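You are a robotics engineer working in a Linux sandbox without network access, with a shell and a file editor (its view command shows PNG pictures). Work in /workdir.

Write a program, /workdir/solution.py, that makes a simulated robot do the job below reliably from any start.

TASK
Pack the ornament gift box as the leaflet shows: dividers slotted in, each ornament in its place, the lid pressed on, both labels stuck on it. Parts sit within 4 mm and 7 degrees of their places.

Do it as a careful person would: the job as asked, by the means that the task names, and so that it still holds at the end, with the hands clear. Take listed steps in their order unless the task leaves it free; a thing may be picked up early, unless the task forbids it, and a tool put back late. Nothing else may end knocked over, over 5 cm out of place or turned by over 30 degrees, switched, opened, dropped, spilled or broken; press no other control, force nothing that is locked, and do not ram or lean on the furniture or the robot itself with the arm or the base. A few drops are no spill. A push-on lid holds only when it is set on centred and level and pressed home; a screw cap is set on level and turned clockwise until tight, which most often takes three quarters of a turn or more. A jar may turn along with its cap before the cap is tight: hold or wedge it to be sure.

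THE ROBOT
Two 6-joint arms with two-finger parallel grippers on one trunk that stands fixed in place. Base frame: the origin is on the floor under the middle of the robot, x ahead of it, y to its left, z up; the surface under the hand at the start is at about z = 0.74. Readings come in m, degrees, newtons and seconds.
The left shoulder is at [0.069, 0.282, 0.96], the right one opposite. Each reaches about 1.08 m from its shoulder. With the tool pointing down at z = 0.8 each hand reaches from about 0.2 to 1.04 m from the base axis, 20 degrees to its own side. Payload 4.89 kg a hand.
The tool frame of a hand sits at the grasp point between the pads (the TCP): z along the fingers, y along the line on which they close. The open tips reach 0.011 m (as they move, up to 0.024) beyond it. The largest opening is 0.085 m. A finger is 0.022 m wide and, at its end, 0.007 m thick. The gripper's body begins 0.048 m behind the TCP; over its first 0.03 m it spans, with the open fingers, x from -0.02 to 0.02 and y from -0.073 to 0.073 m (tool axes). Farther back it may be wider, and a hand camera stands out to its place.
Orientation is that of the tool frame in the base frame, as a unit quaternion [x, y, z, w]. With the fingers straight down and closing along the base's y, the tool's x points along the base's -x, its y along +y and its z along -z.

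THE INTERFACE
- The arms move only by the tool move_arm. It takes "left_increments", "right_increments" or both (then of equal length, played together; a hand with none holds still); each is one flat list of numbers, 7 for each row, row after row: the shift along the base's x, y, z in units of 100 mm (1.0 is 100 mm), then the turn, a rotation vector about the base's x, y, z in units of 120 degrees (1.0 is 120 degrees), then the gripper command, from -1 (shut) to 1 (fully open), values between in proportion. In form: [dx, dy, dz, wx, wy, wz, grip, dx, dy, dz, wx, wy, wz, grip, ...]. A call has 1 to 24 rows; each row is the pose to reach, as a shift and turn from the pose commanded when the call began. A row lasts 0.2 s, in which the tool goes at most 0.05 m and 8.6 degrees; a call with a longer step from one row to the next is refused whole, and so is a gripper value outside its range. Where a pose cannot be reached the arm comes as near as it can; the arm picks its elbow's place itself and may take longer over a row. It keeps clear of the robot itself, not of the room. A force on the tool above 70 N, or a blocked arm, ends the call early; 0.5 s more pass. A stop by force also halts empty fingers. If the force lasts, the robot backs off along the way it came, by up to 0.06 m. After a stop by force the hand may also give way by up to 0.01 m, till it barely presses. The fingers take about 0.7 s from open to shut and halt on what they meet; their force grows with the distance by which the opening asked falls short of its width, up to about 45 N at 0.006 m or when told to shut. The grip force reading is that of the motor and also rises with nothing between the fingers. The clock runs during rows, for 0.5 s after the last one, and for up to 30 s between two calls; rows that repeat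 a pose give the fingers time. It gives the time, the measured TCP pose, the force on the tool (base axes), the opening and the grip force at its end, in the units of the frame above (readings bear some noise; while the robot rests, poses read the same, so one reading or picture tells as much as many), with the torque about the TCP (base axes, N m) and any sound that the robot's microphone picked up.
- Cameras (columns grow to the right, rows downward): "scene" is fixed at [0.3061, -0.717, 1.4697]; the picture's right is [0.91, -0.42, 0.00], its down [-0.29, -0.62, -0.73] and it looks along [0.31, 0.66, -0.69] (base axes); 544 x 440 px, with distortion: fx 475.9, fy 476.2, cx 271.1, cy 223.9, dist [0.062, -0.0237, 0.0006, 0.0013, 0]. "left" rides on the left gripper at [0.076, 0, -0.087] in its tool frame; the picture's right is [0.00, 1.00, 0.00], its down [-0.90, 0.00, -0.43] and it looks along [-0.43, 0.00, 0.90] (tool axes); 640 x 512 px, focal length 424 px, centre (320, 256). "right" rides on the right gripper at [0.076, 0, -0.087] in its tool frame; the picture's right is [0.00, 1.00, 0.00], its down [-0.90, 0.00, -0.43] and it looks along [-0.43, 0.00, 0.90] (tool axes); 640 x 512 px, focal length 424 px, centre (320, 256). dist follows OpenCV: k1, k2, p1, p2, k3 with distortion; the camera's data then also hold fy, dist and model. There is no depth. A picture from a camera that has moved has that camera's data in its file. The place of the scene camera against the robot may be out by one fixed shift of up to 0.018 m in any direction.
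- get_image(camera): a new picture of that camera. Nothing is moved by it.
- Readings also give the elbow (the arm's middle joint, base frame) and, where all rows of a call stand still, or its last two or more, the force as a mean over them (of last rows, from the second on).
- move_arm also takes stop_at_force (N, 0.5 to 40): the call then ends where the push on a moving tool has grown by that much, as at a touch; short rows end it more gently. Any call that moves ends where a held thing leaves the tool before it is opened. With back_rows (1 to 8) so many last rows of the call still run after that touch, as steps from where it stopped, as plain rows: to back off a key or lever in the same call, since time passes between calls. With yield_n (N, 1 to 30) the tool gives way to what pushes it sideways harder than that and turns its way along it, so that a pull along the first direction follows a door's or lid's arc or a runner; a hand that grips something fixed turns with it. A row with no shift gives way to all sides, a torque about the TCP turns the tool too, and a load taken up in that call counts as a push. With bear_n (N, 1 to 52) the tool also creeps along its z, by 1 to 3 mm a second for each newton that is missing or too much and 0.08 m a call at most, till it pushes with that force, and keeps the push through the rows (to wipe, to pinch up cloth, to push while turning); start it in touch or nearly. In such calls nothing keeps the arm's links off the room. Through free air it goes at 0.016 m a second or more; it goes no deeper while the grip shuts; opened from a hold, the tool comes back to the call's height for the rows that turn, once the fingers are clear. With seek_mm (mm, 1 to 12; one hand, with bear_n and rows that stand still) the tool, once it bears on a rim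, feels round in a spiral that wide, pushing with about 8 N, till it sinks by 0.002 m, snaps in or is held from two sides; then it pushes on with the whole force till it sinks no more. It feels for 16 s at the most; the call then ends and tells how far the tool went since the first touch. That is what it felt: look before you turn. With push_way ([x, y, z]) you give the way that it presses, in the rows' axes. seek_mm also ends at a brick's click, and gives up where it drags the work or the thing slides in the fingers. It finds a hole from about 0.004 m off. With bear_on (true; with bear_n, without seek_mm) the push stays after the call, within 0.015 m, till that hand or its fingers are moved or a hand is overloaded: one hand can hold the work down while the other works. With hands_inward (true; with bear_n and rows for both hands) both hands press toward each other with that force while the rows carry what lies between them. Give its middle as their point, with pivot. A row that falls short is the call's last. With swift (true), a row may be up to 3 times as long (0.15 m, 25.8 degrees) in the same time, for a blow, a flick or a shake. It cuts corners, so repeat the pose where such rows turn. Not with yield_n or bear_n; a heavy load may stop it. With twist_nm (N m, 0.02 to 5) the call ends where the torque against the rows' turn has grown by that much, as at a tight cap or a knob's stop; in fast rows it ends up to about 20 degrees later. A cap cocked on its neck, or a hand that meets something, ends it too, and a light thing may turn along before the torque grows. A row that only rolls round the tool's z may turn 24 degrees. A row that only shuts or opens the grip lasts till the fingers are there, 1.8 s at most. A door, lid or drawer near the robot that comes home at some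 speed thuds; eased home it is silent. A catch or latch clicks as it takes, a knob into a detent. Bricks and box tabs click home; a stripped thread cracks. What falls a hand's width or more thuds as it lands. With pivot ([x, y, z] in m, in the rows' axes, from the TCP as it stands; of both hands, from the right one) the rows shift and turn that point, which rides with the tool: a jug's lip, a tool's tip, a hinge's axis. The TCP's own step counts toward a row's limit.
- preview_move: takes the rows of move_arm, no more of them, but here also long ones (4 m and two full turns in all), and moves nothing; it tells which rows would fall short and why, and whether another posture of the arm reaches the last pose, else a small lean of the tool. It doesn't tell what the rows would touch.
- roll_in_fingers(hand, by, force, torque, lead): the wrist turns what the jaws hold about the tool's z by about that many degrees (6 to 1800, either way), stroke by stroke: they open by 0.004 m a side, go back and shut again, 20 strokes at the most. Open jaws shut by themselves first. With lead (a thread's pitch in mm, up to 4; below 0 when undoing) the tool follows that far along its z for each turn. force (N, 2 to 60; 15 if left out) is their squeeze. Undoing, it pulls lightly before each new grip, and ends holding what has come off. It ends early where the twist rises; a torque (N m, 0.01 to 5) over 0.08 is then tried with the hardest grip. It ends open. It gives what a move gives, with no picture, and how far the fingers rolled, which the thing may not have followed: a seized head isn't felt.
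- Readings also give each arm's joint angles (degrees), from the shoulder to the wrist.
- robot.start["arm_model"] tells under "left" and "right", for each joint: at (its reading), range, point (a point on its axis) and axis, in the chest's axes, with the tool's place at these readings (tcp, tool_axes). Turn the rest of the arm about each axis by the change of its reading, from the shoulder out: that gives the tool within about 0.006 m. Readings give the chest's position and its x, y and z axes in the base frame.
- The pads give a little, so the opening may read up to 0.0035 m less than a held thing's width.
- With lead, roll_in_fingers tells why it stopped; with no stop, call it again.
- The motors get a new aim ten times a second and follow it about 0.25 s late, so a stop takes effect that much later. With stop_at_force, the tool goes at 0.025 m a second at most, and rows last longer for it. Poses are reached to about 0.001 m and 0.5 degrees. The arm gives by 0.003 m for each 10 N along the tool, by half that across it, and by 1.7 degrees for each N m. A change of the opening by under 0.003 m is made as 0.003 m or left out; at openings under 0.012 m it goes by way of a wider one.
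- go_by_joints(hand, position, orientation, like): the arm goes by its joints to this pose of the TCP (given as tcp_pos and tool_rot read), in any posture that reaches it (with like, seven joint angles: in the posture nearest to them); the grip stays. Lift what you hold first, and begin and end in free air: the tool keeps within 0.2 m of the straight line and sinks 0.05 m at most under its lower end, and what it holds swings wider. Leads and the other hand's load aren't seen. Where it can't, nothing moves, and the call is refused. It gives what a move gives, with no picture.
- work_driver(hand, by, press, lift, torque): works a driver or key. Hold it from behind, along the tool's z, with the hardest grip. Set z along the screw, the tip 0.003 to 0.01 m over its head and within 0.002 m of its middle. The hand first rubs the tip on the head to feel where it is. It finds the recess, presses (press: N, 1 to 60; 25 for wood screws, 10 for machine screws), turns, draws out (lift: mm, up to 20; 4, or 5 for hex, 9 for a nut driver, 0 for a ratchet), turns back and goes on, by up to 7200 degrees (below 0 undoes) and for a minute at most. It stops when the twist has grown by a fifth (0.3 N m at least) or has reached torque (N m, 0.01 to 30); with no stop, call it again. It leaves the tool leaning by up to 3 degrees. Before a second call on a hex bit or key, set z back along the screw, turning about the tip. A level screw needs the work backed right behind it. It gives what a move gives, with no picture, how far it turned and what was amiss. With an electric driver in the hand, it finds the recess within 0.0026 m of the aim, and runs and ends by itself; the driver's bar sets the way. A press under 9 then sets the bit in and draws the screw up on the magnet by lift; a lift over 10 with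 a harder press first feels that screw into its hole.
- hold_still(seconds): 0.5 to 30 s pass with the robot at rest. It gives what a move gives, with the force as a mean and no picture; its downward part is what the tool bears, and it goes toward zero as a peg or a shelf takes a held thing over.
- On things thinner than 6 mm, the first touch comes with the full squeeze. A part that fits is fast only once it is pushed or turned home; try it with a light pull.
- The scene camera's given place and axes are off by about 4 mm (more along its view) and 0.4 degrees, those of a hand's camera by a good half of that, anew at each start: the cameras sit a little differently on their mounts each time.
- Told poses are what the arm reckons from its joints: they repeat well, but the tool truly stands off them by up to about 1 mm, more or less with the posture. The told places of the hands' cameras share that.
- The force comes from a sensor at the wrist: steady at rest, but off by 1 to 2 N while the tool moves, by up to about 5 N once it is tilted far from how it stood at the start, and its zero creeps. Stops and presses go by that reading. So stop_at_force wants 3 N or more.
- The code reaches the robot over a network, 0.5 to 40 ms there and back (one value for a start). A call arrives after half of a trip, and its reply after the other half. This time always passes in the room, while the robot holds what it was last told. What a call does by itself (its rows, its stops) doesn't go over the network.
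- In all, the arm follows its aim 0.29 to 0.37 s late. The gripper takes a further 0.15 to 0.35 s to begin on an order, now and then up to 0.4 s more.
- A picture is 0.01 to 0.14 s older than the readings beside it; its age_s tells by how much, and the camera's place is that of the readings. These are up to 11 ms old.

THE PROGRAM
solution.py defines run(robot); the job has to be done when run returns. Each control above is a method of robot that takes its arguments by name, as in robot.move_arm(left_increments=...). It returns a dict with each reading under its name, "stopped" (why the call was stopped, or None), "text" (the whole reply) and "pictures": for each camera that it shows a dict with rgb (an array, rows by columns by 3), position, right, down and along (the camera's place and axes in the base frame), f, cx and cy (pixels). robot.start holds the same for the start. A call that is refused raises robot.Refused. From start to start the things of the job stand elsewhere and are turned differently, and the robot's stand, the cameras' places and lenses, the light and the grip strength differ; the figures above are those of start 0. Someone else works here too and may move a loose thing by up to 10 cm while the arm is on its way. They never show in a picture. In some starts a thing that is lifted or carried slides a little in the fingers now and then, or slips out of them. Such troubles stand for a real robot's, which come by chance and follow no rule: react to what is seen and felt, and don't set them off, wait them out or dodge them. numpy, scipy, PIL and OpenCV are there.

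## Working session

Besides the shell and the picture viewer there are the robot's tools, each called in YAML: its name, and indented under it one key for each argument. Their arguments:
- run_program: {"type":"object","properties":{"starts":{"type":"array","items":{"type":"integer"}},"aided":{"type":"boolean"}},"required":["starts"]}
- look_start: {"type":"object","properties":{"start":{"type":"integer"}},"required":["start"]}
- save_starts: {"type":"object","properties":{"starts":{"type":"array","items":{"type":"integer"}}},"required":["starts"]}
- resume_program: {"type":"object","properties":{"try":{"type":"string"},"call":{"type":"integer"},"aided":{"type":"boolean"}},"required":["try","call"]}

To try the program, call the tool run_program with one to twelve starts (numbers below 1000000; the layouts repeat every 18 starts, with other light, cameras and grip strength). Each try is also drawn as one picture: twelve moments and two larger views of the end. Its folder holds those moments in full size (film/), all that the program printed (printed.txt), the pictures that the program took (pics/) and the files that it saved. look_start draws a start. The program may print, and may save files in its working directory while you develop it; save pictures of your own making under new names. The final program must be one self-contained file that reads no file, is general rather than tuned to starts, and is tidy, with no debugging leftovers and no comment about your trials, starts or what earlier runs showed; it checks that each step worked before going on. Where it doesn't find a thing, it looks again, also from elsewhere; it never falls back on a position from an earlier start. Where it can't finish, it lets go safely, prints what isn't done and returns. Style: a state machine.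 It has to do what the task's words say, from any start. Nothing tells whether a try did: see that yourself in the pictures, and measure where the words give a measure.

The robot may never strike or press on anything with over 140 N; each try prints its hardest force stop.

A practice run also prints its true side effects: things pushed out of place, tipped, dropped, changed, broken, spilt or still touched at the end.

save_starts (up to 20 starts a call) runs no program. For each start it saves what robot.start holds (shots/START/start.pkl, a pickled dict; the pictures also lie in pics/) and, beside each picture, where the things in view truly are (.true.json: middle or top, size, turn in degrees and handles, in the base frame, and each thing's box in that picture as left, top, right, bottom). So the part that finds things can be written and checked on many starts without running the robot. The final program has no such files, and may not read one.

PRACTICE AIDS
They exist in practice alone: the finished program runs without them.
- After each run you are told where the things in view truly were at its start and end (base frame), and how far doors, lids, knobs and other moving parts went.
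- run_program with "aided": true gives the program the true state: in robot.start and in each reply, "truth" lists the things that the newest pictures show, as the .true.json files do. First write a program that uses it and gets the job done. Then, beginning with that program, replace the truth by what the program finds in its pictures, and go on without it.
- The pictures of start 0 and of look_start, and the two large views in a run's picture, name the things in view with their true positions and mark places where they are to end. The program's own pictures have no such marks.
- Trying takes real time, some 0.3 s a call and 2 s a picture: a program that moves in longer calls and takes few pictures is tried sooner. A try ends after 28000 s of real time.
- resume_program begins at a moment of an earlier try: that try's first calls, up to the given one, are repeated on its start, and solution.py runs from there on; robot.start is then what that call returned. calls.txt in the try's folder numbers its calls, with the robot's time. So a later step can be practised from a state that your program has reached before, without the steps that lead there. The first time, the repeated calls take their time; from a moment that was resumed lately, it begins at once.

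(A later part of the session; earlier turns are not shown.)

```bash
cd /workdir && cat src/26_fixtures.py src/27_ornaments.py
```

```text
# ------------------------------------------------------------------ seeing the larger things

DIVIDER_TOP = TABLE + 0.042                 # as it stands in the rack
DIVIDER_HEIGHT = 0.036
LID_TOP = TABLE + 0.030                     # as it lies on the table
DISPENSER_TOP = TABLE + 0.040
LEAFLET_RISE = np.array([0.164, 0.0, 0.266])
RACK = [(0.108, -0.034), (0.078, 0.0), (0.078, 0.034)]   # half length and place of each divider


def divider_edges(half, y=0.0):
    edges = [Edge(a, b, REDDER) for a, b, _ in sides(half, 0.0015, 0.0, (0.0, y))]
    for side in (1, -1):
        face = [(side * x, y - side * 0.0015, z) for x, z in (
            (-half, 0), (-half, -DIVIDER_HEIGHT), (-0.06, -DIVIDER_HEIGHT),
            (0.06, -DIVIDER_HEIGHT), (half, -DIVIDER_HEIGHT), (half, 0))]
        edges += [Edge(face[k], face[k + 1], WARMER, (0, -side, 0)) for k in (0, 1, 3, 4)]
    return edges


def rack_outline(slots):
    """The rack with these dividers in it, as it stands out from the table."""
    edges = [Edge(a, b, WARMER) for a, b, _ in sides(0.053, 0.044, -0.032)]
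    for half, y in slots:
        edges += divider_edges(half, y)[4:]
        for first, last in ((-half, -0.06), (0.06, half)):
            edges += [Edge((first, y - 0.0015, 0), (last, y - 0.0015, 0), WARMER, (0, 1, 0)),
                      Edge((last, y + 0.0015, 0), (first, y + 0.0015, 0), WARMER, (0, -1, 0))]
    return Outline(edges, 0.011)


TRAY_SHAPE = ([Edge(a, b, WARMER, -out) for a, b, out in sides(0.112, 0.082, 0.0)]
              + [Edge(a, b, WARMER, out) for a, b, out in sides(0.112, 0.082, TABLE - RIM)])
TRAY_ROUGH = Outline(TRAY_SHAPE, 0.016)
TRAY_FINE = Outline(TRAY_SHAPE[:4]
                    + [Edge(a, b, LIGHTER, out) for a, b, out in sides(0.112, 0.082, 0.0)]
                    + [Edge(a, b, -LIGHTER, -out) for a, b, out in sides(0.109, 0.079, 0.0)])
LID = Lines([Edge(a, b, LIGHTER) for a, b, _ in sides(0.1133, 0.0833, 0.0)])
DISPENSER = Outline([Edge(a, b, np.array([0.0, 1.0, -1.0])) for a, b, _ in sides(0.0255, 0.0595, 0.0)], 0.004)
LEAFLET = Outline([Edge((0, 0.21, 0), (0, -0.21, 0), LIGHTER),
                   Edge((0, -0.21, 0), LEAFLET_RISE * 0.7 + (0, -0.21, 0), LIGHTER),
                   Edge(LEAFLET_RISE * 0.7 + (0, 0.21, 0), (0, 0.21, 0), LIGHTER)], 0.015)
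TABLE_END = Outline([Edge((0.42, 0, 0), (0.95, 0, 0), WARMER)], 0.01)


def scan(views, outline, spots, yaws, step):
    """Searches coarsely for an outline, and then finely: its score and frame."""
    _, frame = search_outline(views, outline, spots, yaws, step)
    return home_in(views, outline, frame, 1.5 * step, yaws[1] - yaws[0] if len(yaws) > 1 else 0.0, 0.001)


def on_kraft(views, spots):
    """Those of the spots at which some view shows kraft card."""
    masks = [cv2.blur(view.colours["kraft"].astype(np.float32), (15, 15)) > 0.3 for view in views]
    return spots[np.any([v.lookup(m & v.clear, v.project(spots)) for v, m in zip(views, masks)], 0)]


def find_tray(views):
    spots = on_kraft(views, corners(np.arange(0.3, 0.9, 0.01), np.arange(-0.3, 0.3, 0.01), (RIM,)))
    return scan(views, TRAY_ROUGH, spots, np.arange(0, 180, 5), 0.01) if len(spots) else (0.0, None)


def find_rack(views, slots, tray):
    spots = on_kraft(views, corners(np.arange(0.45, 1.1, 0.007), np.arange(-0.3, 0.3, 0.007), (TABLE + 0.015,)))
    spots = spots[(np.abs(tray.local(spots))[:, :2] > (0.14, 0.11)).any(1)] + (DIVIDER_TOP - TABLE - 0.015) * UP
    return scan(views, rack_outline(slots), spots, np.arange(-170, 0, 6), 0.007) if len(spots) else (0.0, None)


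def find_leaflet(views):
    spots = corners(np.arange(0.65, 1.15, 0.008), np.arange(-0.25, 0.25, 0.008), (TABLE,))
    return scan(views, LEAFLET, spots, span(6, 3), 0.008)


def find_left_wall(views):
    """The y of the wall at the table's left end, from the table's free right end."""
    spots = corners((0.0,), np.arange(-0.75, -0.45, 0.003), (TABLE,))
    return search_outline(views, TABLE_END, spots, [0.0], 0.003)[1].pos[1] + 1.255


def find_dispenser(views):
    """The dispenser's score and frame; the labels stand out over its -x side."""
    patches = []
    for view in views:
        mask = cv2.morphologyEx((view.colours["lime"] & view.clear).astype(np.uint8), cv2.MORPH_OPEN, disc(5))
        _, labels, stats, _ = cv2.connectedComponentsWithStats(mask)
        for k in np.flatnonzero(stats[1:, cv2.CC_STAT_AREA] > 300) + 1:
            patches.append(view.on_level(np.argwhere(labels == k)[:, ::-1], DISPENSER_TOP))
    best = (0.0, None)
    for points in patches:
        (x, y), (width, depth), yaw = cv2.minAreaRect((points[:, :2] / MM).astype(np.float32))
        frame = Frame(np.array([x * MM, y * MM, DISPENSER_TOP]), yaw + 90 * (width > depth))
        score, frame = home_in(views, DISPENSER, frame, 0.01, 6.0)
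        if score > best[0]:
            best = (score, Frame(frame.pos, wrap(frame.yaw + 180 * (frame.local(points.mean(0))[0] < 0))))
    return best


def fit_lid(view, bow, z):
    """The lid under a bow, its top at that height: the share of its outline that agrees, and its frame."""
    spots = at_height(bow, z) + corners(span(0.004, 0.001), span(0.004, 0.001), (0.0,))
    _, frame = search_outline([view], LID, spots, span(90, 0.5), 0.001)
    return fit_outline([view], LID, home_in([view], LID, frame, 0.002, 1.0)[1])


# ------------------------------------------------------------------ seeing ornaments

@dataclass
class Shape:
    """An ornament as a body of revolution about its own x, lying on its side."""
    colour: str
    profile: list          # (place along x, radius) in millimetres
    rest: float            # height of its middle over what it lies on
    rough: bool = None     # tells it from the other round thing of its colour
    gaps: float = 0.0      # size of the gaps between its coloured parts

    @cached_property
    def points(self):
        angles = np.radians(np.arange(0, 360, 10))
        return MM * np.array([(s, r * np.cos(a), r * np.sin(a)) for s, r in self.profile for a in angles])

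    @property
    def half(self):
        return self.points.max(0)


def ball(radius):
    return [(radius * np.cos(a), radius * np.sin(a)) for a in np.radians(np.arange(0, 181, 10))]


SHAPES = {
    "red": Shape("red", ball(17.5), 0.0175, False),
    "gold": Shape("gold", ball(17.5), 0.0175, False),
    "yarn": Shape("red", ball(16.5), 0.016, True),
    "cone": Shape("gold", [(-19.5, 6), (-14.5, 13), (-6.5, 15.5), (1.5, 14), (10.5, 9), (17.5, 2)], 0.0148, True, 0.008),
    "cinnamon": Shape("brown", [(-50, 13), (50, 13)], 0.012, gaps=0.011),
    "sprig": Shape("green", [(-48, 5), (-36, 12), (0, 14), (28, 13), (40, 5)], 0.014, gaps=0.007),
    "bow": Shape("red", ball(22.5), 0.04, True, 0.006),
}
BERRIES = MM * np.array([(-19.3, 3.4, 11), (-1.5, 4.2, 11), (5.1, -7.3, 11), (17.8, 3.2, 11), (24.3, 3.5, 11)])
BAUBLES = ("red", "gold")
BALLS = BAUBLES + ("yarn",)


@dataclass(eq=False)
class Thing:
    kind: str
    frame: Frame
    blur: float = 1.0      # the less, the better it was seen

    def extent(self):
        """Points round its outline."""
        half = SHAPES[self.kind].half
        return self.frame.place(corners((-half[0], 0, half[0]), (-half[1], half[1]), (0.0,)))


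def disc(size):
    return cv2.getStructuringElement(cv2.MORPH_ELLIPSE, (int(size) | 1,) * 2)


def solid(view, shape, point):
    """The mask of a shape's colour, with its gaps filled as is right for a thing at that point."""
    mask = view.colours[shape.colour].astype(np.uint8)
    if shape.colour == "brown":
        mask = cv2.morphologyEx(mask, cv2.MORPH_OPEN, disc(0.003 * view.scale(point)))
    return cv2.morphologyEx(mask, cv2.MORPH_CLOSE, disc(max(shape.gaps, 0.002) * view.scale(point)))


def is_rough(view, point):
    """Whether a round thing shows dark gaps all over."""
    offsets = 0.011 * view.scale(point) * np.dstack(np.meshgrid(*[span(1, 0.05)] * 2))
    patch = cv2.GaussianBlur(np.log(view.sample(view.rgb[..., 0], view.project(point) + offsets) + 10), (0, 0), 1)
    return np.median(cv2.morphologyEx(patch, cv2.MORPH_BLACKHAT, disc(9))) > 0.01


def stencil(shape, yaw, cell):
    """A kernel that gives the share of a shape that is coloured, less half that of its surround."""
    offsets = span(shape.half[0] + 0.012, cell)
    local = np.dstack([*np.meshgrid(offsets, offsets, indexing="ij"), np.zeros((len(offsets),) * 2)]) @ spin(yaw)
    places, radii = MM * np.array(sorted(shape.profile)).T
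    inside = np.abs(local[..., 1]) < np.interp(local[..., 0], places, radii, left=-1, right=-1) - MM
    margin, around = (cv2.dilate(inside.astype(np.uint8), disc(2 * w / cell)) > 0 for w in (0.005, 0.01))
    around &= ~margin
    return (inside / inside.sum() - 0.5 * around / around.sum()).astype(np.float32)


def spot_ornaments(view, level=TABLE + 0.017, cell=0.002):
    """All that looks like an ornament in a picture, the plainest first."""
    rows, columns = view.clear.shape
    covered = view.on_level(corners((0, columns), (0, rows), (0,))[:, :2], level)
    low, high = np.maximum(covered.min(0)[:2], (0.15, -0.75)), np.minimum(covered.max(0)[:2], (1.3, 0.8))
    xs, ys = np.arange(low[0], high[0], cell), np.arange(low[1], high[1], cell)
    grid = np.dstack([*np.meshgrid(xs, ys, indexing="ij"), np.full((len(xs), len(ys)), level)])
    pixels = view.project(grid)
    seen, found = view.lookup(view.clear, pixels), []
    for kind, shape in SHAPES.items():
        mask = solid(view, shape, view.on_level(view.centre, level)).astype(np.float32)
        plan = view.sample(mask, pixels) * seen
        yaws = np.arange(0, 180, 7.5) if shape.half[0] > 0.03 else [0.0]
        scores = np.array([cv2.filter2D(plan, -1, stencil(shape, yaw, cell)) for yaw in yaws])
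        best = scores.max(0)
        for i, j in np.argwhere((best > 0.5) & (best == cv2.dilate(best, disc(0.02 / cell)))):
            if shape.rough is None or shape.rough == is_rough(view, grid[i, j]):
                found.append((best[i, j], Thing(kind, Frame(grid[i, j], float(yaws[scores[:, i, j].argmax()])))))
    things = []
    for score, thing in sorted(found, key=lambda f: -f[0]):
        if all((np.abs(t.frame.local(thing.frame.pos)) > SHAPES[t.kind].half + 0.006).any() for t in things):
            thing.blur = length(view.pos - thing.frame.pos) + (not view.sees(thing.extent()).all())
            things.append(thing)
    return things


def depth_outside(mask):
    """For each pixel, how far it lies outside the mask; negative inside."""
    outside, inside = (cv2.distanceTransform(m, cv2.DIST_L2, cv2.DIST_MASK_PRECISE) for m in (1 - mask, mask))
    return cv2.GaussianBlur(np.where(mask > 0, 0.5 - inside, outside - 0.5), (0, 0), 1)


def silhouette(view, points, count=90):
    """Points at even steps along the outline that a convex body shows."""
    pixels = view.project(points)
    ring = cv2.convexHull(pixels.astype(np.float32), returnPoints=False)[:, 0]
    ring = np.r_[ring, ring[0]]
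    run = np.r_[0, np.cumsum(np.linalg.norm(np.diff(pixels[ring], axis=0), axis=1))]
    steps = np.linspace(0, run[-1], count, endpoint=False)
    return np.column_stack([np.interp(steps, run, values) for values in points[ring].T])


def fit_ornament(views, kind, frame, yaw_play=50.0, z_play=1.0):
    """Fits an ornament's silhouette: the share of it that agrees, and its frame.
    The plays tell by how many degrees and millimetres the given frame may be out."""
    shape, start, change = SHAPES[kind], frame, np.zeros(5)
    maps = [depth_outside(solid(view, shape, frame.pos)) / (MM * view.scale(frame.pos)) for view in views]
    stiffness = np.repeat([0.02, 0.02, 1 / yaw_play, 1 / z_play, 2.0], 8) / 8 ** 0.5
    for loss, scale in (("soft_l1", 2.0), ("soft_l1", 1.0), ("cauchy", 1.0), ("cauchy", 1.0)):
        rims = [silhouette(view, frame.place(shape.points)) for view in views]
        rims = [frame.local(rim[view.sees(rim)]) for view, rim in zip(views, rims)]

        def errors(x):
            parts = [map_coordinates(m, v.project(start.moved(x[:4]).place(rim)).T[::-1], order=1, mode="nearest") - x[4]
                     for v, m, rim in zip(views, maps, rims)]
            return np.concatenate(parts + [stiffness * np.repeat(x, 8)])

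        result = least_squares(errors, change, loss=loss, f_scale=scale, ftol=1e-3)
        change, frame = result.x, start.moved(result.x[:4])
    misses = np.abs(result.fun[:-len(stiffness)])
    core = frame.place(0.6 * shape.points)
    filled = np.mean(np.concatenate([v.lookup(m, v.project(core[v.sees(core)])) < 0 for v, m in zip(views, maps)] + [[0]]))
    return filled * (misses < 1 + shape.gaps / 0.005).sum() / max(len(misses), 30), frame


def match_berries(views, frame):
    """The share of a sprig's berries that show where they should, and the frame in which they do."""
    maps = [cv2.GaussianBlur(v.colours["red"].astype(np.float32), (0, 0), 0.0015 * v.scale(frame.pos)) for v in views]
    best = (0.0, frame)
    for reach, step, yaws in ((0.012, 0.0015, np.r_[span(12, 3), 180 + span(12, 3)]), (0.002, 0.0005, span(3, 0.5))):
        heights = span(reach / 3, step) if len(views) > 1 else (0.0,)
        spots = best[1].pos + corners(span(reach, step), span(reach, step), heights)
        for yaw in best[1].yaw + yaws:
            berries = spots[:, None] + BERRIES @ spin(yaw).T
            score = np.mean([v.sample(m, v.project(berries)).mean(1) for v, m in zip(views, maps)], 0)
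            if score.max() > best[0]:
                best = (float(score.max()), Frame(spots[score.argmax()], float(yaw)))
    return best


def find_cap(views, kind, centre):
    """The direction from a bauble's middle to its cap; None if no view shows the cap."""
    heights = np.linspace(-1, 1, 3000)
    angles = np.arange(len(heights)) * np.pi * (3 - 5 ** 0.5)
    ways = np.column_stack([np.sqrt(1 - heights ** 2) * wave(angles) for wave in (np.cos, np.sin)] + [heights])
    best = (0.55, None)
    for view in views:
        shown = ways[ways @ (view.pos - centre) > 0.45 * length(view.pos - centre)]
        bare = view.colours["silver"] & ~view.colours[SHAPES[kind].colour]
        spot = disc(0.0085 * view.scale(centre)).astype(np.float32)
        shares = cv2.filter2D(bare.astype(np.float32), -1, spot / spot.sum())
        score = view.lookup(shares, view.project(centre + 0.019 * shown))
        score *= view.lookup(bare, view.project(centre + 0.0175 * shown))
        if score.max() > best[0]:
            way = shown[score > score.max() - 0.05].mean(0)
            best = (float(score.max()), way / length(way))
    return best[1]
```

```bash
cd /workdir && cat src/30_arm.py src/40_bench.py
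```

```text
# ------------------------------------------------------------------ arms

class Trouble(Exception):
    """A step did not go as planned."""


@dataclass
class Pose:
    """A tool pose. At `yaw` the hand camera looks that way and the fingers close across it;
    `lean` tips the fingers toward a level direction by its length in degrees."""
    pos: np.ndarray
    yaw: float
    lean: tuple = (0.0, 0.0, 0.0)

    @cached_property
    def axes(self):
        return turn([self.lean[1], -self.lean[0], 0.0]) @ spin(self.yaw) @ DOWNWARD

    def shifted(self, shift):
        return replace(self, pos=self.pos + shift)

    def raised(self, height):
        return self.shifted(height * UP)

    def at_height(self, z):
        return replace(self, pos=at_height(self.pos, z))

    def backed(self, distance):
        return self.shifted(-distance * self.axes[:, 2])

    def toward(self, other, share):
        return Pose(self.pos + share * (other.pos - self.pos), self.yaw + share * (other.yaw - self.yaw),
                    np.add(self.lean, share * np.subtract(other.lean, self.lean)))


def pose_from(pos, axes, yaw_near):
    tilt = np.degrees(np.arccos(np.clip(-axes[2, 2], -1, 1)))
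    lean = flat(axes[:, 2]) * tilt / (length(axes[:2, 2]) + 1e-9)
    upright = turn([-lean[1], lean[0], 0.0]) @ axes
    return Pose(np.array(pos, float), yaw_near + wrap(bearing(-upright[:, 0]) - yaw_near), lean)


def aimed(target, yaw, distance, lean=(0.0, 0.0, 0.0)):
    """The pose from which the hand camera looks straight at a target."""
    pose = Pose(np.zeros(3), yaw, lean)
    return pose.shifted(target - pose.axes @ (CAMERA_AT + distance * CAMERA_ALONG))


def tips_at(point, yaw, lean=(0.0, 0.0, 0.0), opening=0.0):
    """The pose that has the middle between the finger tips at a point."""
    return Pose(np.array(point, float), yaw, lean).backed(tip_reach(opening))


def steps_between(start, end, step, angle):
    """Poses from after `start` to `end`, no farther apart than that step and angle."""
    change = np.degrees(Rotation.from_matrix(end.axes @ start.axes.T).magnitude())
    count = int(max(length(end.pos - start.pos) / step, max(change, abs(end.yaw - start.yaw)) / angle)) + 1
    return [start.toward(end, (k + 1) / count) for k in range(count)]


@lru_cache(maxsize=None)
def hand_spheres(opening):
    """The hand as rows of x, y, z and radius in tool axes, a safety margin included."""
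    tip, half = tip_reach(opening), opening / 2
    section = [(0, 0), (6.5, 0), (6.5, 6), (13, 8), (13, 16), (0, 12), (13, 26), (13, 36), (24, 44)]
    finger = [(x, half + y * MM, tip - z * MM, 0.002) for x in span(0.011, 0.0055) for y, z in section]
    knuckle = [(x, y, z, 0.012) for x in (-0.011, 0.011) for y, z in (
        (half + 0.02, -0.026), (0.038 + 0.3 * opening, -0.045), (0.053 + 0.13 * opening, -0.064), (0.015, -0.055))]
    side = np.array(finger + knuckle)
    return np.vstack([side, side * [1, -1, 1, 1], (0, 0, -0.1, 0.048), (0, 0, -0.14, 0.048), (0, 0, -0.19, 0.05),
                      (0.082, 0, -0.1, 0.034), (0.05, 0, -0.12, 0.03), (-0.035, 0, -0.098, 0.032)])


class Arm:
    """One arm with its gripper and camera."""
    UPPER, FORE, SIDE_STEP, WRIST, HAND = 0.425, 0.392, 0.134, 0.1, 0.242

    def __init__(self, robot, name):
        self.robot, self.name = robot, name
        self.side = 1.0 if name == "left" else -1.0
        self.base = np.array([0.06, 0.42 * self.side, 0.96])
        self.reading = robot.start
        self.mount = np.zeros(6)
        self.grey = None
        self.asked = 0.085
        self.load = None        # while it carries something: spheres round that, in tool axes
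        self.park = Pose(np.array([0.4, 0.35 if name == "left" else -0.46, 1.08]), 0.0)
        self.pose = pose_from(*self._measured(), 0.0)

    def _measured(self):
        quaternion = self.reading[self.name + "_tool_rot"]
        return np.array(self.reading[self.name + "_tcp_pos"]), Rotation.from_quat(quaternion).as_matrix()

    @property
    def opening(self):
        return self.reading[self.name + "_gripper_width"]

    @property
    def force(self):
        return np.array(self.reading[self.name + "_ft_force"])

    @property
    def actual(self):
        return pose_from(*self._measured(), self.pose.yaw)

    @property
    def holds(self):
        """Whether something keeps the fingers apart."""
        return self.opening > self.asked + 0.0009

    def outward(self, point):
        """The direction from the arm's base to a point."""
        return bearing(np.asarray(point) - self.base)

    def unwound(self, pose):
        """The same pose, its yaw counted as the wrist has to turn to it."""
        return replace(pose, yaw=self.outward(pose.pos) + wrap(pose.yaw - self.outward(pose.pos)))

    def joints(self, pose):
        """Elbow, forearm's end and the two wrist joints at a pose; None if it is out of range."""
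        axes = pose.axes
        hand_root = pose.pos - self.HAND * axes[:, 2]
        radius = length(flat(hand_root - self.base))
        if radius < 0.25:
            return None
        ahead = heading(self.outward(hand_root) + self.side * np.degrees(np.arcsin(self.SIDE_STEP / radius)))
        left = np.cross(UP, ahead)
        link = np.cross(axes[:, 2], left)
        if length(link) < 0.3:
            return None
        link /= length(link)
        roll = np.degrees(np.arctan2(np.cross(axes[:, 0], link) @ axes[:, 2], -link @ axes[:, 0]))
        wrist = hand_root - self.WRIST * link
        forearm_end = wrist + self.side * self.SIDE_STEP * left
        reach = forearm_end - self.base
        distance = length(reach)
        if not 0.17 < distance < self.UPPER + self.FORE - 0.005 or abs(roll) > 170:
            return None
        bend = np.arccos((self.UPPER ** 2 + distance ** 2 - self.FORE ** 2) / (2 * self.UPPER * distance))
        rise = np.arctan2(reach[2], reach @ ahead) + bend
        elbow = self.base + self.UPPER * (np.cos(rise) * ahead + np.sin(rise) * UP)
        return elbow, forearm_end, wrist, hand_root

    def spheres(self, pose, opening):
        """Forearm, hand and load at a pose, as rows of centre and radius; None if out of range."""
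        joints = self.joints(pose)
        if joints is None:
            return None
        elbow, forearm_end, wrist, hand_root = joints
        links = np.vstack([np.linspace(elbow, forearm_end, 5), wrist, hand_root])
        hand = hand_spheres(round(opening, 3))
        hand = hand if self.load is None else np.vstack([hand, self.load])
        return np.vstack([np.c_[links, np.full(len(links), 0.07)],
                          np.c_[pose.pos + hand[:, :3] @ pose.axes.T, hand[:, 3]]])

    def _rows(self, poses, opening):
        rows = []
        for pose in poses:
            change = Rotation.from_matrix(pose.axes @ self.pose.axes.T).as_rotvec(degrees=True)
            rows += [*(pose.pos - self.pose.pos) / 0.1, *change / 120, np.clip(opening / 0.0425 - 1, -1, 1)]
        return {self.name + "_increments": [float(value) for value in rows]}

    def _play(self, poses, opening, **options):
        """One call with a row for each pose. Returns why it stopped early, or None."""
        self.reading = self.robot.move_arm(**self._rows(poses, opening), **options)
        self.pose, self.asked = poses[-1], opening
        if self.reading["stopped"]:
            self.pose = self.actual
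        return self.reading["stopped"]

    def reaches(self, *poses):
        """Whether the robot says that it can go through these poses."""
        path = [self.pose, *poses]
        rows = [row for a, b in zip(path, path[1:]) for row in steps_between(a, b, 0.4, 60)]
        try:
            return "every row is in reach" in self.robot.preview_move(**self._rows(rows, self.asked))["text"]
        except self.robot.Refused:
            return False

    def follow(self, *poses, step=0.045, opening=None, rest=1, **options):
        """Goes through the poses in straight lines. Returns why it stopped early, or None."""
        path = [self.pose, *poses]
        rows = [row for a, b in zip(path, path[1:]) for row in steps_between(a, b, step, 7.5)] + path[-1:] * rest
        while rows:
            part, rows = rows[:22], rows[22:]
            stopped = self._play(part, self.asked if opening is None else opening, **options)
            if stopped and "left the tool" in stopped and (self.load is None or self.holds):
                nearest = min(range(len(part)), key=lambda k: length(part[k].pos - self.pose.pos)
                              + 0.002 * abs(part[k].yaw - self.pose.yaw))
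                rows = steps_between(self.pose, part[nearest], step, 7.5) + part[nearest + 1:] + rows
            elif stopped:
                return stopped
        return None

    def go(self, *poses, **options):
        """As `follow`, where nothing should be in the way."""
        stopped = self.follow(*poses, **options)
        if stopped:
            raise Trouble(f"the {self.name} arm {stopped.split(';')[0]}")
        if length(self.actual.pos - self.pose.pos) > 0.006:
            self.pose = self.actual
            raise Trouble(f"the {self.name} arm fell short")

    def touch(self, pose, force, step=0.004):
        """Goes slowly to a pose; True if it met something with that force on the way."""
        stopped = self.follow(pose, step=step, rest=0, stop_at_force=force)
        if stopped and "force" not in stopped:
            raise Trouble(f"the {self.name} arm {stopped.split(';')[0]}")
        return bool(stopped)

    def grip(self, opening):
        """Sets the fingers; opening them ends the carrying of a load."""
        if opening > self.asked:
            self.load = None
        self._play([self.pose] * 2, opening)

    def look(self):
        picture = self.robot.get_image(camera=self.name)["pictures"][self.name]
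        return View(picture, self.opening, self.mount, self.grey)


@dataclass
class Hold:
    """How a thing sits in the fingers: the tool's pose in the thing's own frame."""
    tool: Pose

    @staticmethod
    def of(frame, pose):
        return Hold(Pose(frame.local(pose.pos), pose.yaw - frame.yaw, np.asarray(pose.lean) @ spin(frame.yaw)))

    def pose(self, arm, frame, tilt=0.0):
        """The tool's pose with the thing at a frame, its +x end lowered by `tilt` degrees."""
        axes = spin(frame.yaw) @ turn([0.0, tilt, 0.0])
        return arm.unwound(pose_from(frame.pos + axes @ self.tool.pos, axes @ self.tool.axes, 0.0))

    def frame(self, pose):
        """Where the thing is, with the tool at a pose."""
        yaw = pose.yaw - self.tool.yaw
        return Frame(pose.pos - spin(yaw) @ self.tool.pos, yaw)

    def load(self, points, radius):
        """Spheres round these points of the thing, in tool axes."""
        return np.c_[(np.asarray(points) - self.tool.pos) @ self.tool.axes, np.full(len(points), radius)]


# ------------------------------------------------------------------ the workplace

CRUISE = 0.88
OPEN = 0.085
WORLD = Frame(np.zeros(3), 0.0)


def block(frame, middle, half, rounding=0.0, rise=0.0):
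    """An obstacle: a box with rounded edges, its +x end raised by `rise` degrees."""
    return np.r_[frame.place(middle), (spin(frame.yaw) @ turn([0.0, -rise, 0.0])).ravel(), half, rounding]


def clearance(blocks, spheres):
    """The least gap between some blocks and some spheres."""
    if spheres is None:
        return -np.inf
    local = (spheres[:, :3] - blocks[:, None, :3]) @ blocks[:, 3:12].reshape(-1, 3, 3)
    beyond = np.abs(local) - blocks[:, None, 12:15]
    distance = np.linalg.norm(np.maximum(beyond, 0), axis=-1) + np.minimum(beyond.max(-1), 0)
    return float((distance - blocks[:, 15:] - spheres[:, 3]).min())


class Bench:
    """The two arms and all that is known of the table."""
    SURVEY = [("right", 0.55, -0.36), ("left", 0.48, 0.3), ("left", 0.86, 0.3),
              ("right", 0.88, -0.36), ("right", 0.82, -0.03), ("right", 0.48, -0.03)]

    def __init__(self, robot):
        self.arms = {name: Arm(robot, name) for name in ("left", "right")}
        self.arm = self.arms["right"]       # the one at work
        self.tray = self.rack = self.leaflet = self.dispenser = self.lid = self.left_wall = None
        self.racked = list(RACK)
        self.things = []                    # ornaments that are not packed
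        self.packed = []                    # places in the tray that are filled
        self.views = []                     # of the last survey
        self.surveys = 0
        self.label_turn = None              # which way round the labels go on

    def other(self, arm):
        return self.arms["right" if arm.name == "left" else "left"]

    # ---- obstacles

    def leaflet_block(self):
        return block(self.leaflet, LEAFLET_RISE / 2 + (0.05, 0, -0.031), (0.157, 0.212, 0.06), rise=58.3)

    def room(self, arm, other_at=None):
        """The tall obstacles for an arm; the other arm is parked unless its pose is given."""
        other = self.other(arm)
        spheres = other.spheres(other_at or other.park, 0.0)
        return np.array([block(WORLD, (0.0, 0, 0.4), (0.15, 0.6, 0.41)), self.leaflet_block(),
                         block(WORLD, (0.6, self.left_wall + 0.5, 1), (1, 0.5, 1)),
                         block(self.leaflet, (0.7, 0, 0), (0.5, 1, 1))]
                        + [block(WORLD, s[:3], (0, 0, 0), s[3]) for s in spheres if s[3] > 0.01])

    def clutter(self, but=None, level=TABLE):
        """The table, taken to be at that level, and the low things on it."""
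        blocks = [block(WORLD, (0.6, 0, level - 0.101), (1, 1, 0.1)),
                  block(self.dispenser, (-0.012, 0, -0.02), (0.04, 0.06, 0.02)),
                  block(self.rack, (0, 0, -0.035), (0.053, 0.044, 0.007)),
                  block(self.tray, (0, 0, -0.042), (0.112, 0.082, 0.001))]
        blocks += [block(self.rack, (0, slot[1], -0.018), (slot[0], 0.0015, 0.018))
                   for slot in self.racked if slot is not but]
        blocks += [block(self.tray, (x, 0, -0.022), (0.0015, 0.082, 0.022)) for x in (-0.1105, -0.0573, 0.0573, 0.1105)]
        blocks += [block(self.tray, (0, y, -0.022), (0.112, 0.0015, 0.022)) for y in (-0.0805, 0.0, 0.0805)]
        if self.lid and self.lid is not but:
            blocks += [block(self.lid, (0, 0, -0.015), (0.114, 0.084, 0.015)), block(self.lid, (0, 0, 0), (0, 0, 0), 0.024)]
        for thing in self.things + [Thing(kind, self.in_tray(place)) for kind, place in self.packed]:
            half = SHAPES[thing.kind].half
            if thing is not but:
                blocks.append(block(thing.frame, (0, 0, 0), (max(half[0] - 0.75 * half[1], 0) * (thing.kind not in BALLS), 0, 0), half[1]))
        return np.array(blocks)

    def in_tray(self, place):
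        """The frame at (x, y, height over the tray's floor, yaw) of the tray."""
        return Frame(at_height(self.tray.place((place[0], place[1], 0.0)), FLOOR + place[2]), self.tray.yaw + place[3])

    # ---- moving

    def route(self, arm, goal, blocks, start=None):
        """Poses that take an arm clear over the table to a goal; None if there are none."""
        start = start or arm.pose

        def gap(pose):
            return clearance(blocks, arm.spheres(pose, arm.asked))

        def is_free(a, b):
            return all(gap(pose) >= least for pose in steps_between(a, b, 0.025, 15))

        def ways_up(pose):
            raised = [pose.at_height(max(pose.pos[2], z)).shifted(-pull * heading(arm.outward(pose.pos)))
                      for z, pull in ((CRUISE, 0), (CRUISE, 0.03), (CRUISE, 0.07), (0.95, 0), (0.95, 0.1), (1.03, 0.18))]
            return (top for top in raised if is_free(pose, top))

        least = min(0.0, gap(goal), max(gap(start), -0.05)) - MM
        if least == -np.inf:
            return None
        for via in ([], [arm.park.at_height(0.98).shifted((0.1, -0.1 * arm.side, 0))]):
            for first in ways_up(start):
                for last in ways_up(goal):
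                    path = [first, *via, last]
                    if all(is_free(a, b) for a, b in zip(path, path[1:])):
                        return path + [goal]
        return None

    def travel(self, arm, goal, other_at=None, **options):
        """Takes an arm to a pose, after parking the other one unless that stays at `other_at`."""
        other = self.other(arm)
        if other_at is None and length(other.pose.pos - other.park.pos) > 0.01:
            self.travel(other, other.park, arm.pose)
        self.arm = arm
        path = self.route(arm, goal, np.vstack([self.room(arm, other_at), self.clutter()]))
        if path is None:
            raise Trouble(f"the {arm.name} arm has no free way")
        arm.go(*path, **options)

    def is_free(self, arm, poses, opening, blocks):
        return all(clearance(blocks, arm.spheres(pose, opening)) >= 0 for pose in poses)

    def nearer_first(self, point):
        return sorted(self.arms.values(), key=lambda arm: length(arm.base - point) - 0.1 * (arm is self.arm))

    # ---- looking

    def viewpoints(self, arm, point, distance, slant=0.0, yaws=None):
        """Free poses from which an arm sees a point; first those that look down at it with that slant."""
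        blocks = np.vstack([self.room(arm), self.clutter()])
        yaws = arm.outward(point) + span(150, 30) if yaws is None else yaws
        choices = [(abs(25 + pitch - slant) + 0.06 * abs(yaw - arm.pose.yaw), yaw, pitch)
                   for yaw in yaws for pitch in (-22, -10, 0, 12, 25, 38)]
        for _, yaw, pitch in sorted(choices):
            pose = arm.unwound(aimed(point, yaw, distance, pitch * heading(yaw)))
            if self.is_free(arm, [pose], OPEN, blocks):
                yield pose

    def look_at(self, point, distance=0.22, arm=None, **options):
        """A close picture of a point, taken with an empty hand."""
        for arm in [arm] if arm else self.nearer_first(point):
            for pose in self.viewpoints(arm, point, distance, **options):
                if self.route(arm, pose, self.room(arm)):
                    self.travel(arm, pose, opening=OPEN, rest=2)
                    return arm.look()
        raise Trouble("no arm can look there")

    def survey(self):
        """Pictures of the whole table from high up, each time from somewhat other places."""
        shift = 0.05 * heading(140 * self.surveys) * (self.surveys > 0)
        views = {name: [] for name in self.arms}
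        for arm in self.arms.values():
            arm.go(arm.pose.at_height(max(arm.pose.pos[2], 1.08)), opening=0.0 if self.surveys % 2 else OPEN)
        for (name, x, y), (next_name, *_) in zip(self.SURVEY, self.SURVEY[1:] + self.SURVEY[1:2]):
            arm = self.arms[name]
            poses = [aimed((x, y, TABLE) + shift * (1, 0.4, 0), 0.0, 0.48, (lean, 0.0, 0.0)) for lean in range(-20, 20, 4)]
            arm.go(next(pose for pose in poses if arm.joints(pose.raised(0.01))), rest=2)
            views[name].append(arm.look())
            if name != next_name:
                arm.go(arm.park)
        for name, arm in self.arms.items():
            arm.grey = table_grey(views[name]) if arm.grey is None else arm.grey
            for view in views[name]:
                view.grey = arm.grey
        self.views = views["right"] + views["left"]
        self.surveys += 1

    def is_ornament(self, thing, view):
        """Not if it is printed on the leaflet, off the table, the lid's bow or already packed."""
        pos = thing.frame.pos
        sight = np.c_[np.linspace(view.pos, pos, 40), np.zeros(40)]
        taken = [self.in_tray(place).pos for _, place in self.packed]
        taken += [view.on_level(view.project(self.lid.pos + 0.012 * UP), pos[2])] if self.lid else []
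        return (clearance(self.leaflet_block()[None], sight) > 0 and pos[1] < self.left_wall
                and -0.62 < self.leaflet.local(pos)[0] < 0.2 and all(length(flat(pos - p)) > 0.02 for p in taken))

    def note(self, view):
        """Brings the list of ornaments up to date with a picture."""
        spotted = [thing for thing in spot_ornaments(view) if self.is_ornament(thing, view)]

        def same(a, b):
            reach = SHAPES[a.kind].half[0] * (0.8 if max(a.blur, b.blur) > 1 else 0.3) + 0.012
            return SHAPES[a.kind].colour == SHAPES[b.kind].colour and length(flat(a.frame.pos - b.frame.pos)) < reach

        for old in list(self.things):
            new = next((thing for thing in spotted if same(old, thing)), None)
            if new and new.blur > old.blur + 0.1:
                spotted.remove(new)
            elif new or (view.sees(old.extent()).all() and length(view.pos - old.frame.pos) < old.blur + 0.1):
                self.things.remove(old)
        self.things += spotted

    def track_tray(self, *views):
        """Measures the tray anew; False unless the pictures show it about where it was."""
        _, frame = home_in(views, TRAY_FINE, self.tray, 0.005, 2.0)
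        share, frame = fit_outline(views, TRAY_FINE, frame, both_ways=True)
        if share > 0.3:
            self.tray = frame
        return share > 0.3

    def refind_tray(self, arm):
        """Looks for the tray round its last place, with whatever the hand holds."""
        views = []
        for pose in itertools.islice(self.viewpoints(arm, self.tray.pos, 0.36, slant=15), 0, 8, 4):
            self.travel(arm, pose, rest=2)
            views.append(arm.look())
        spots = self.tray.pos + corners(span(0.14, 0.01), span(0.14, 0.01), (0.0,))
        score, frame = scan(views, TRAY_ROUGH, spots, self.tray.yaw + span(85, 5), 0.01)
        if score < 0.3:
            raise Trouble("the tray is not to be seen")
        self.tray = fit_outline(views, TRAY_FINE, home_in(views, TRAY_FINE, frame, 0.004, 2.0)[1])[1]

    def free_spots(self):
        """Bare places on the table where a thing can be put down for a while."""
        spots = corners(np.arange(max(0.34, self.leaflet.pos[0] - 0.52), 0.85, 0.03), np.arange(-0.4, 0.4, 0.03), (TABLE,))
        around = corners(span(0.045, 0.015), span(0.045, 0.015), (0.0,))
        blocks = np.vstack([self.clutter()[1:], self.leaflet_block()])
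        bare = []
        for spot in spots:
            kraft = [v.lookup(v.colours["kraft"], v.project(spot + around)).mean()
                     for v in self.views if v.sees(spot + around).all()]
            gap = clearance(blocks, np.r_[spot + 0.015 * UP, 0.0][None])
            if kraft and min(kraft) < 0.03 and gap > 0.065:
                bare.append((length(spot - self.tray.pos) - 4 * min(gap, 0.1), tuple(spot)))
        return [np.array(spot) for _, spot in sorted(bare)]
```

```bash
cd /workdir && cat src/50_steps.py
```

```text
# ------------------------------------------------------------------ the steps of the job

class State(Enum):
    FIND = "find"           # measure the part from close by
    SEARCH = "search"       # look over the whole table again
    PICK = "pick"
    SET_ASIDE = "set_aside"  # put it down where it can be taken in a better way
    PLACE = "place"
    CHECK = "check"
    CORRECT = "correct"
    RECOVER = "recover"
    DONE = "done"


@dataclass
class Move:
    """How a part is to be taken and held; with `aside`, it goes there instead of to its place."""
    arm: Arm
    pick: Pose
    opening: float
    hold: Hold
    aside: Frame = None
    turn: float = 0.0       # of a part that fits both ways round


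class Step:
    """One step of the leaflet. Each state is a method that returns the next state."""
    vital = True            # the later steps make no sense without it

    def __init__(self, bench, name):
        self.bench, self.name = bench, name
        self.move = None

    def search(self):
        self.bench.survey()
        for view in self.bench.views:
            self.bench.note(view)
        return State.FIND

    def recover(self):
        arm = self.bench.arm
        if arm.pose.pos[2] < CRUISE - 0.03:
            arm.follow(arm.pose.backed(0.05), step=0.015)
        if arm.load is not None and arm.holds:
            return State.PLACE
        arm.load = None
        return State.CHECK

    def let_go(self):
        """Puts down whatever is still held, on a bare part of the table."""
        arm = self.bench.arm
        if arm.load is not None and arm.holds:
            for spot in self.bench.free_spots():
                above = arm.unwound(replace(arm.pose, pos=at_height(spot, CRUISE)))
                if self.bench.route(arm, above, self.bench.room(arm)):
                    self.bench.travel(arm, above)
                    arm.touch(above.at_height(TABLE + 0.026), 4)
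                    arm.grip(arm.opening + 0.01)
                    arm.go(above)
                    return

    def grasp_gap(self, arm, pick, opening, width, blocks):
        """How freely a hand can come down to a pick and close there."""
        return min(clearance(blocks, arm.spheres(pose, fingers)) for pose, fingers in (
            (pick, opening), (pick, width), (pick.backed(0.02), opening), (pick.backed(0.05), OPEN)))

    def can_go(self, arm, *goals):
        """Whether an arm can go to these poses one after the other."""
        path = [arm.pose]
        for goal in goals:
            way = self.bench.route(arm, goal, self.bench.room(arm), path[-1])
            if way is None:
                return False
            path += way
        return True

    def hover(self):
        """Takes the open hand to just over the pick, and a picture from there."""
        self.bench.travel(self.move.arm, self.move.pick.backed(0.05), opening=OPEN, rest=2)
        return self.move.arm.look()

    def take(self, squeeze, widths, points, radius):
        """Comes down from `hover`, grips and lifts. The part has spheres of that radius round its points."""
        arm, pick = self.move.arm, self.move.pick
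        arm.grip(self.move.opening)
        arm.go(pick.backed(0.035), rest=0)
        if arm.touch(pick, 6) and length(arm.pose.pos - pick.pos) > 0.003:
            raise Trouble("the fingers met something on the way down")
        arm.grip(squeeze)
        if not (arm.holds and widths[0] < arm.opening < widths[1]):
            found = arm.opening
            arm.grip(self.move.opening)
            raise Trouble(f"the fingers closed to {found / MM:.1f} mm")
        arm.load = self.move.hold.load(points, radius)
        arm.go(pick.backed(0.06), step=0.012, rest=0)

    def show_tray(self, pose, **options):
        """Carries the part to a pose over the tray and measures the tray from there."""
        arm = self.move.arm
        self.bench.travel(arm, pose, rest=2, **options)
        if not arm.holds:
            raise Trouble("it has slipped out of the fingers")
        view = arm.look()
        if not self.bench.track_tray(view):
            arm.go(pose.shifted(-0.05 * heading(pose.yaw)), rest=2)
            behind = arm.look()
            arm.go(pose)
            if not self.bench.track_tray(view, behind):
                self.bench.refind_tray(arm)
                raise Trouble("the tray was not where it had been")
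        return view

    def feel_top(self, arm, point, yaw, force):
        """Presses on a point with shut fingers: how much higher than expected it was found."""
        pose = arm.unwound(tips_at(point, yaw))
        self.bench.travel(arm, pose.raised(0.025), opening=0.0, rest=3)
        met = arm.touch(pose.raised(-0.009), force)
        height = arm.actual.pos[2] - pose.pos[2] if met else -np.inf
        arm.go(pose.raised(0.025), rest=0)
        return height


class Survey(Step):
    """Finds what stands on the table, and each hand camera's error on its mount."""

    def __init__(self, bench):
        super().__init__(bench, "looking over the table")
        self.views = []

    def find(self):
        bench = self.bench
        bench.survey()
        self.views += bench.views
        tray_score, bench.tray = find_tray(self.views)
        leaflet_score, bench.leaflet = find_leaflet(self.views)
        dispenser_score, bench.dispenser = find_dispenser(self.views)
        if tray_score < 0.3 or leaflet_score < 0.15 or dispenser_score < 0.15:
            return State.FIND
        rack_score, bench.rack = find_rack(self.views, RACK, bench.tray)
        bench.left_wall = find_left_wall(self.views)
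        for view in bench.views:
            bench.note(view)
        return State.CHECK if rack_score > 0.15 else State.FIND

    def check(self):
        bench = self.bench
        for arm in bench.arms.values():
            views = []
            for side, height in ((-80, 0.19), (-80, 0.06), (80, 0.06), (80, 0.19)):
                yaw = arm.outward(bench.tray.pos) + side
                bench.travel(arm, Pose(bench.tray.pos + height * UP - 0.03 * heading(yaw), yaw), opening=OPEN, rest=2)
                views.append(arm.look())
            frames = [fit_at_any_depth(view, TRAY_FINE, bench.tray)[1] for view in views]
            mount, frame, error = calibrate(views, TRAY_FINE, frames)
            if error > 0.5:
                bench.refind_tray(arm)
                return State.CHECK
            arm.mount, bench.tray = mount, frame
        Lid(bench).measure()
        return State.DONE

    def recover(self):
        return State.FIND


class Divider(Step):
    """Takes a divider from the rack and slots it into the tray."""

    def __init__(self, bench, name, slot, x):
        super().__init__(bench, name)
        self.slot, self.half = slot, slot[0]
        self.place_in_tray = (x, 0.0, DIVIDER_HEIGHT, 90.0 if x else 0.0)
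        self.outline = Outline(divider_edges(self.half), 0.004)
        self.frame = None

    def measure(self, view, near, reach):
        _, frame = home_in([view], self.outline, near, reach, 3.0)
        share, frame = fit_outline([view], self.outline, frame)
        return frame if share > 0.45 else None

    def find(self):
        bench = self.bench
        expected = Frame(bench.rack.place((0.0, self.slot[1], 0.0)), bench.rack.yaw)
        view = bench.look_at(expected.pos, 0.26, slant=15)
        bench.note(view)
        self.frame = self.measure(view, expected, 0.012)
        if self.frame is None:
            return State.SEARCH
        bench.rack = Frame(self.frame.place((0.0, -self.slot[1], 0.0)), self.frame.yaw)
        return State.PICK

    def search(self):
        super().search()
        score, frame = find_rack(self.bench.views, self.bench.racked, self.bench.tray)
        if score > 0.15:
            self.bench.rack = frame
        return State.FIND

    def plan(self):
        bench = self.bench
        goal = bench.in_tray(self.place_in_tray)
        offsets = (0.022, -0.022, 0.045, -0.045) if self.place_in_tray[0] else (0.0, 0.03, -0.03)
        clutter = bench.clutter(but=self.slot)
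        for lean in (0, 15, -15, 30, -30, 42, -42, 52, -52):
            for arm in bench.nearer_first(self.frame.pos):
                room, moves = bench.room(arm), []
                for offset, twist, turned in itertools.product(offsets, (0, 180), (0, 180)):
                    hold = Hold(tips_at((offset, 0.0, -0.018 + abs(lean) * 0.00012), twist, (lean, 0.0, 0.0)))
                    pick, put = hold.pose(arm, self.frame), hold.pose(arm, goal.moved((0, 0, turned)))
                    if (self.grasp_gap(arm, pick, 0.018, 0.0, np.vstack([room, clutter])) >= 0
                            and bench.is_free(arm, [pick.backed(0.06), put, put.raised(0.06)], 0.0, room)
                            and abs(offset - 0.05 * np.tan(np.radians(lean))) < self.half + 0.01):
                        cost = abs(pick.yaw - arm.outward(pick.pos)) + abs(put.yaw - arm.outward(put.pos))
                        moves.append((cost + 3000 * abs(offset), len(moves), Move(arm, pick, 0.018, hold, turn=turned), put))
                for _, _, move, put in sorted(moves):
                    if self.can_go(arm, move.pick.backed(0.05), put.raised(0.06)):
                        return move
        raise Trouble("no arm can take it")

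    def pick(self):
        self.move = move = self.plan()
        frame = self.measure(self.hover(), self.frame, 0.004)
        if frame is None:
            return State.FIND
        move.pick = move.hold.pose(move.arm, frame)
        self.take(0.0, (0.0005, 0.006), corners(span(self.half, self.half / 4), (0,), (-0.018,)), 0.022)
        return State.PLACE

    def place(self):
        bench, move, arm = self.bench, self.move, self.move.arm

        def pose(along, bottom, tilt=0.0):
            goal = bench.in_tray(self.place_in_tray).moved((0, 0, move.turn))
            return move.hold.pose(arm, Frame(at_height(goal.place((along, 0, 0)), bottom + DIVIDER_HEIGHT), goal.yaw), tilt)

        self.show_tray(pose(0.0, RIM + 0.03))
        tilt = np.degrees(0.006 / self.half)
        arm.go(pose(-0.005, RIM + 0.014, tilt), step=0.02)
        if arm.touch(pose(-0.005, RIM + 0.002, tilt), 5):
            raise Trouble("its lower end did not go into the tray")
        arm.go(pose(0.0022, RIM + 0.002, tilt), step=0.003)
        if arm.touch(pose(0.0022, RIM - 0.004), 6) or arm.touch(pose(0.0012, RIM - 0.008), 6):
            raise Trouble("it caught on the way in")
        arm.touch(pose(0.0012, FLOOR - 0.003), 10)
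        if arm.actual.pos[2] > pose(0.0, FLOOR + 0.004).pos[2]:
            raise Trouble("it did not go all the way down")
        arm.grip(0.012)
        arm.go(arm.pose.backed(0.04), step=0.015, rest=0)
        return State.CHECK

    def check(self):
        bench = self.bench
        if not bench.track_tray(bench.look_at(bench.tray.pos, 0.26, bench.arm, slant=15)):
            bench.refind_tray(bench.arm)
        goal, arm = bench.in_tray(self.place_in_tray), bench.arm
        yaw = arm.outward(goal.pos) + wrap(goal.yaw - arm.outward(goal.pos), 180)
        heights = [self.feel_top(arm, goal.place((x, 0.0, 0.0)), yaw, 6) for x in (-0.035, 0.035)]
        if min(heights) < -0.004:
            return State.FIND
        if max(heights) > 0.003:
            return State.CHECK
        bench.racked.remove(self.slot)
        return State.DONE
```

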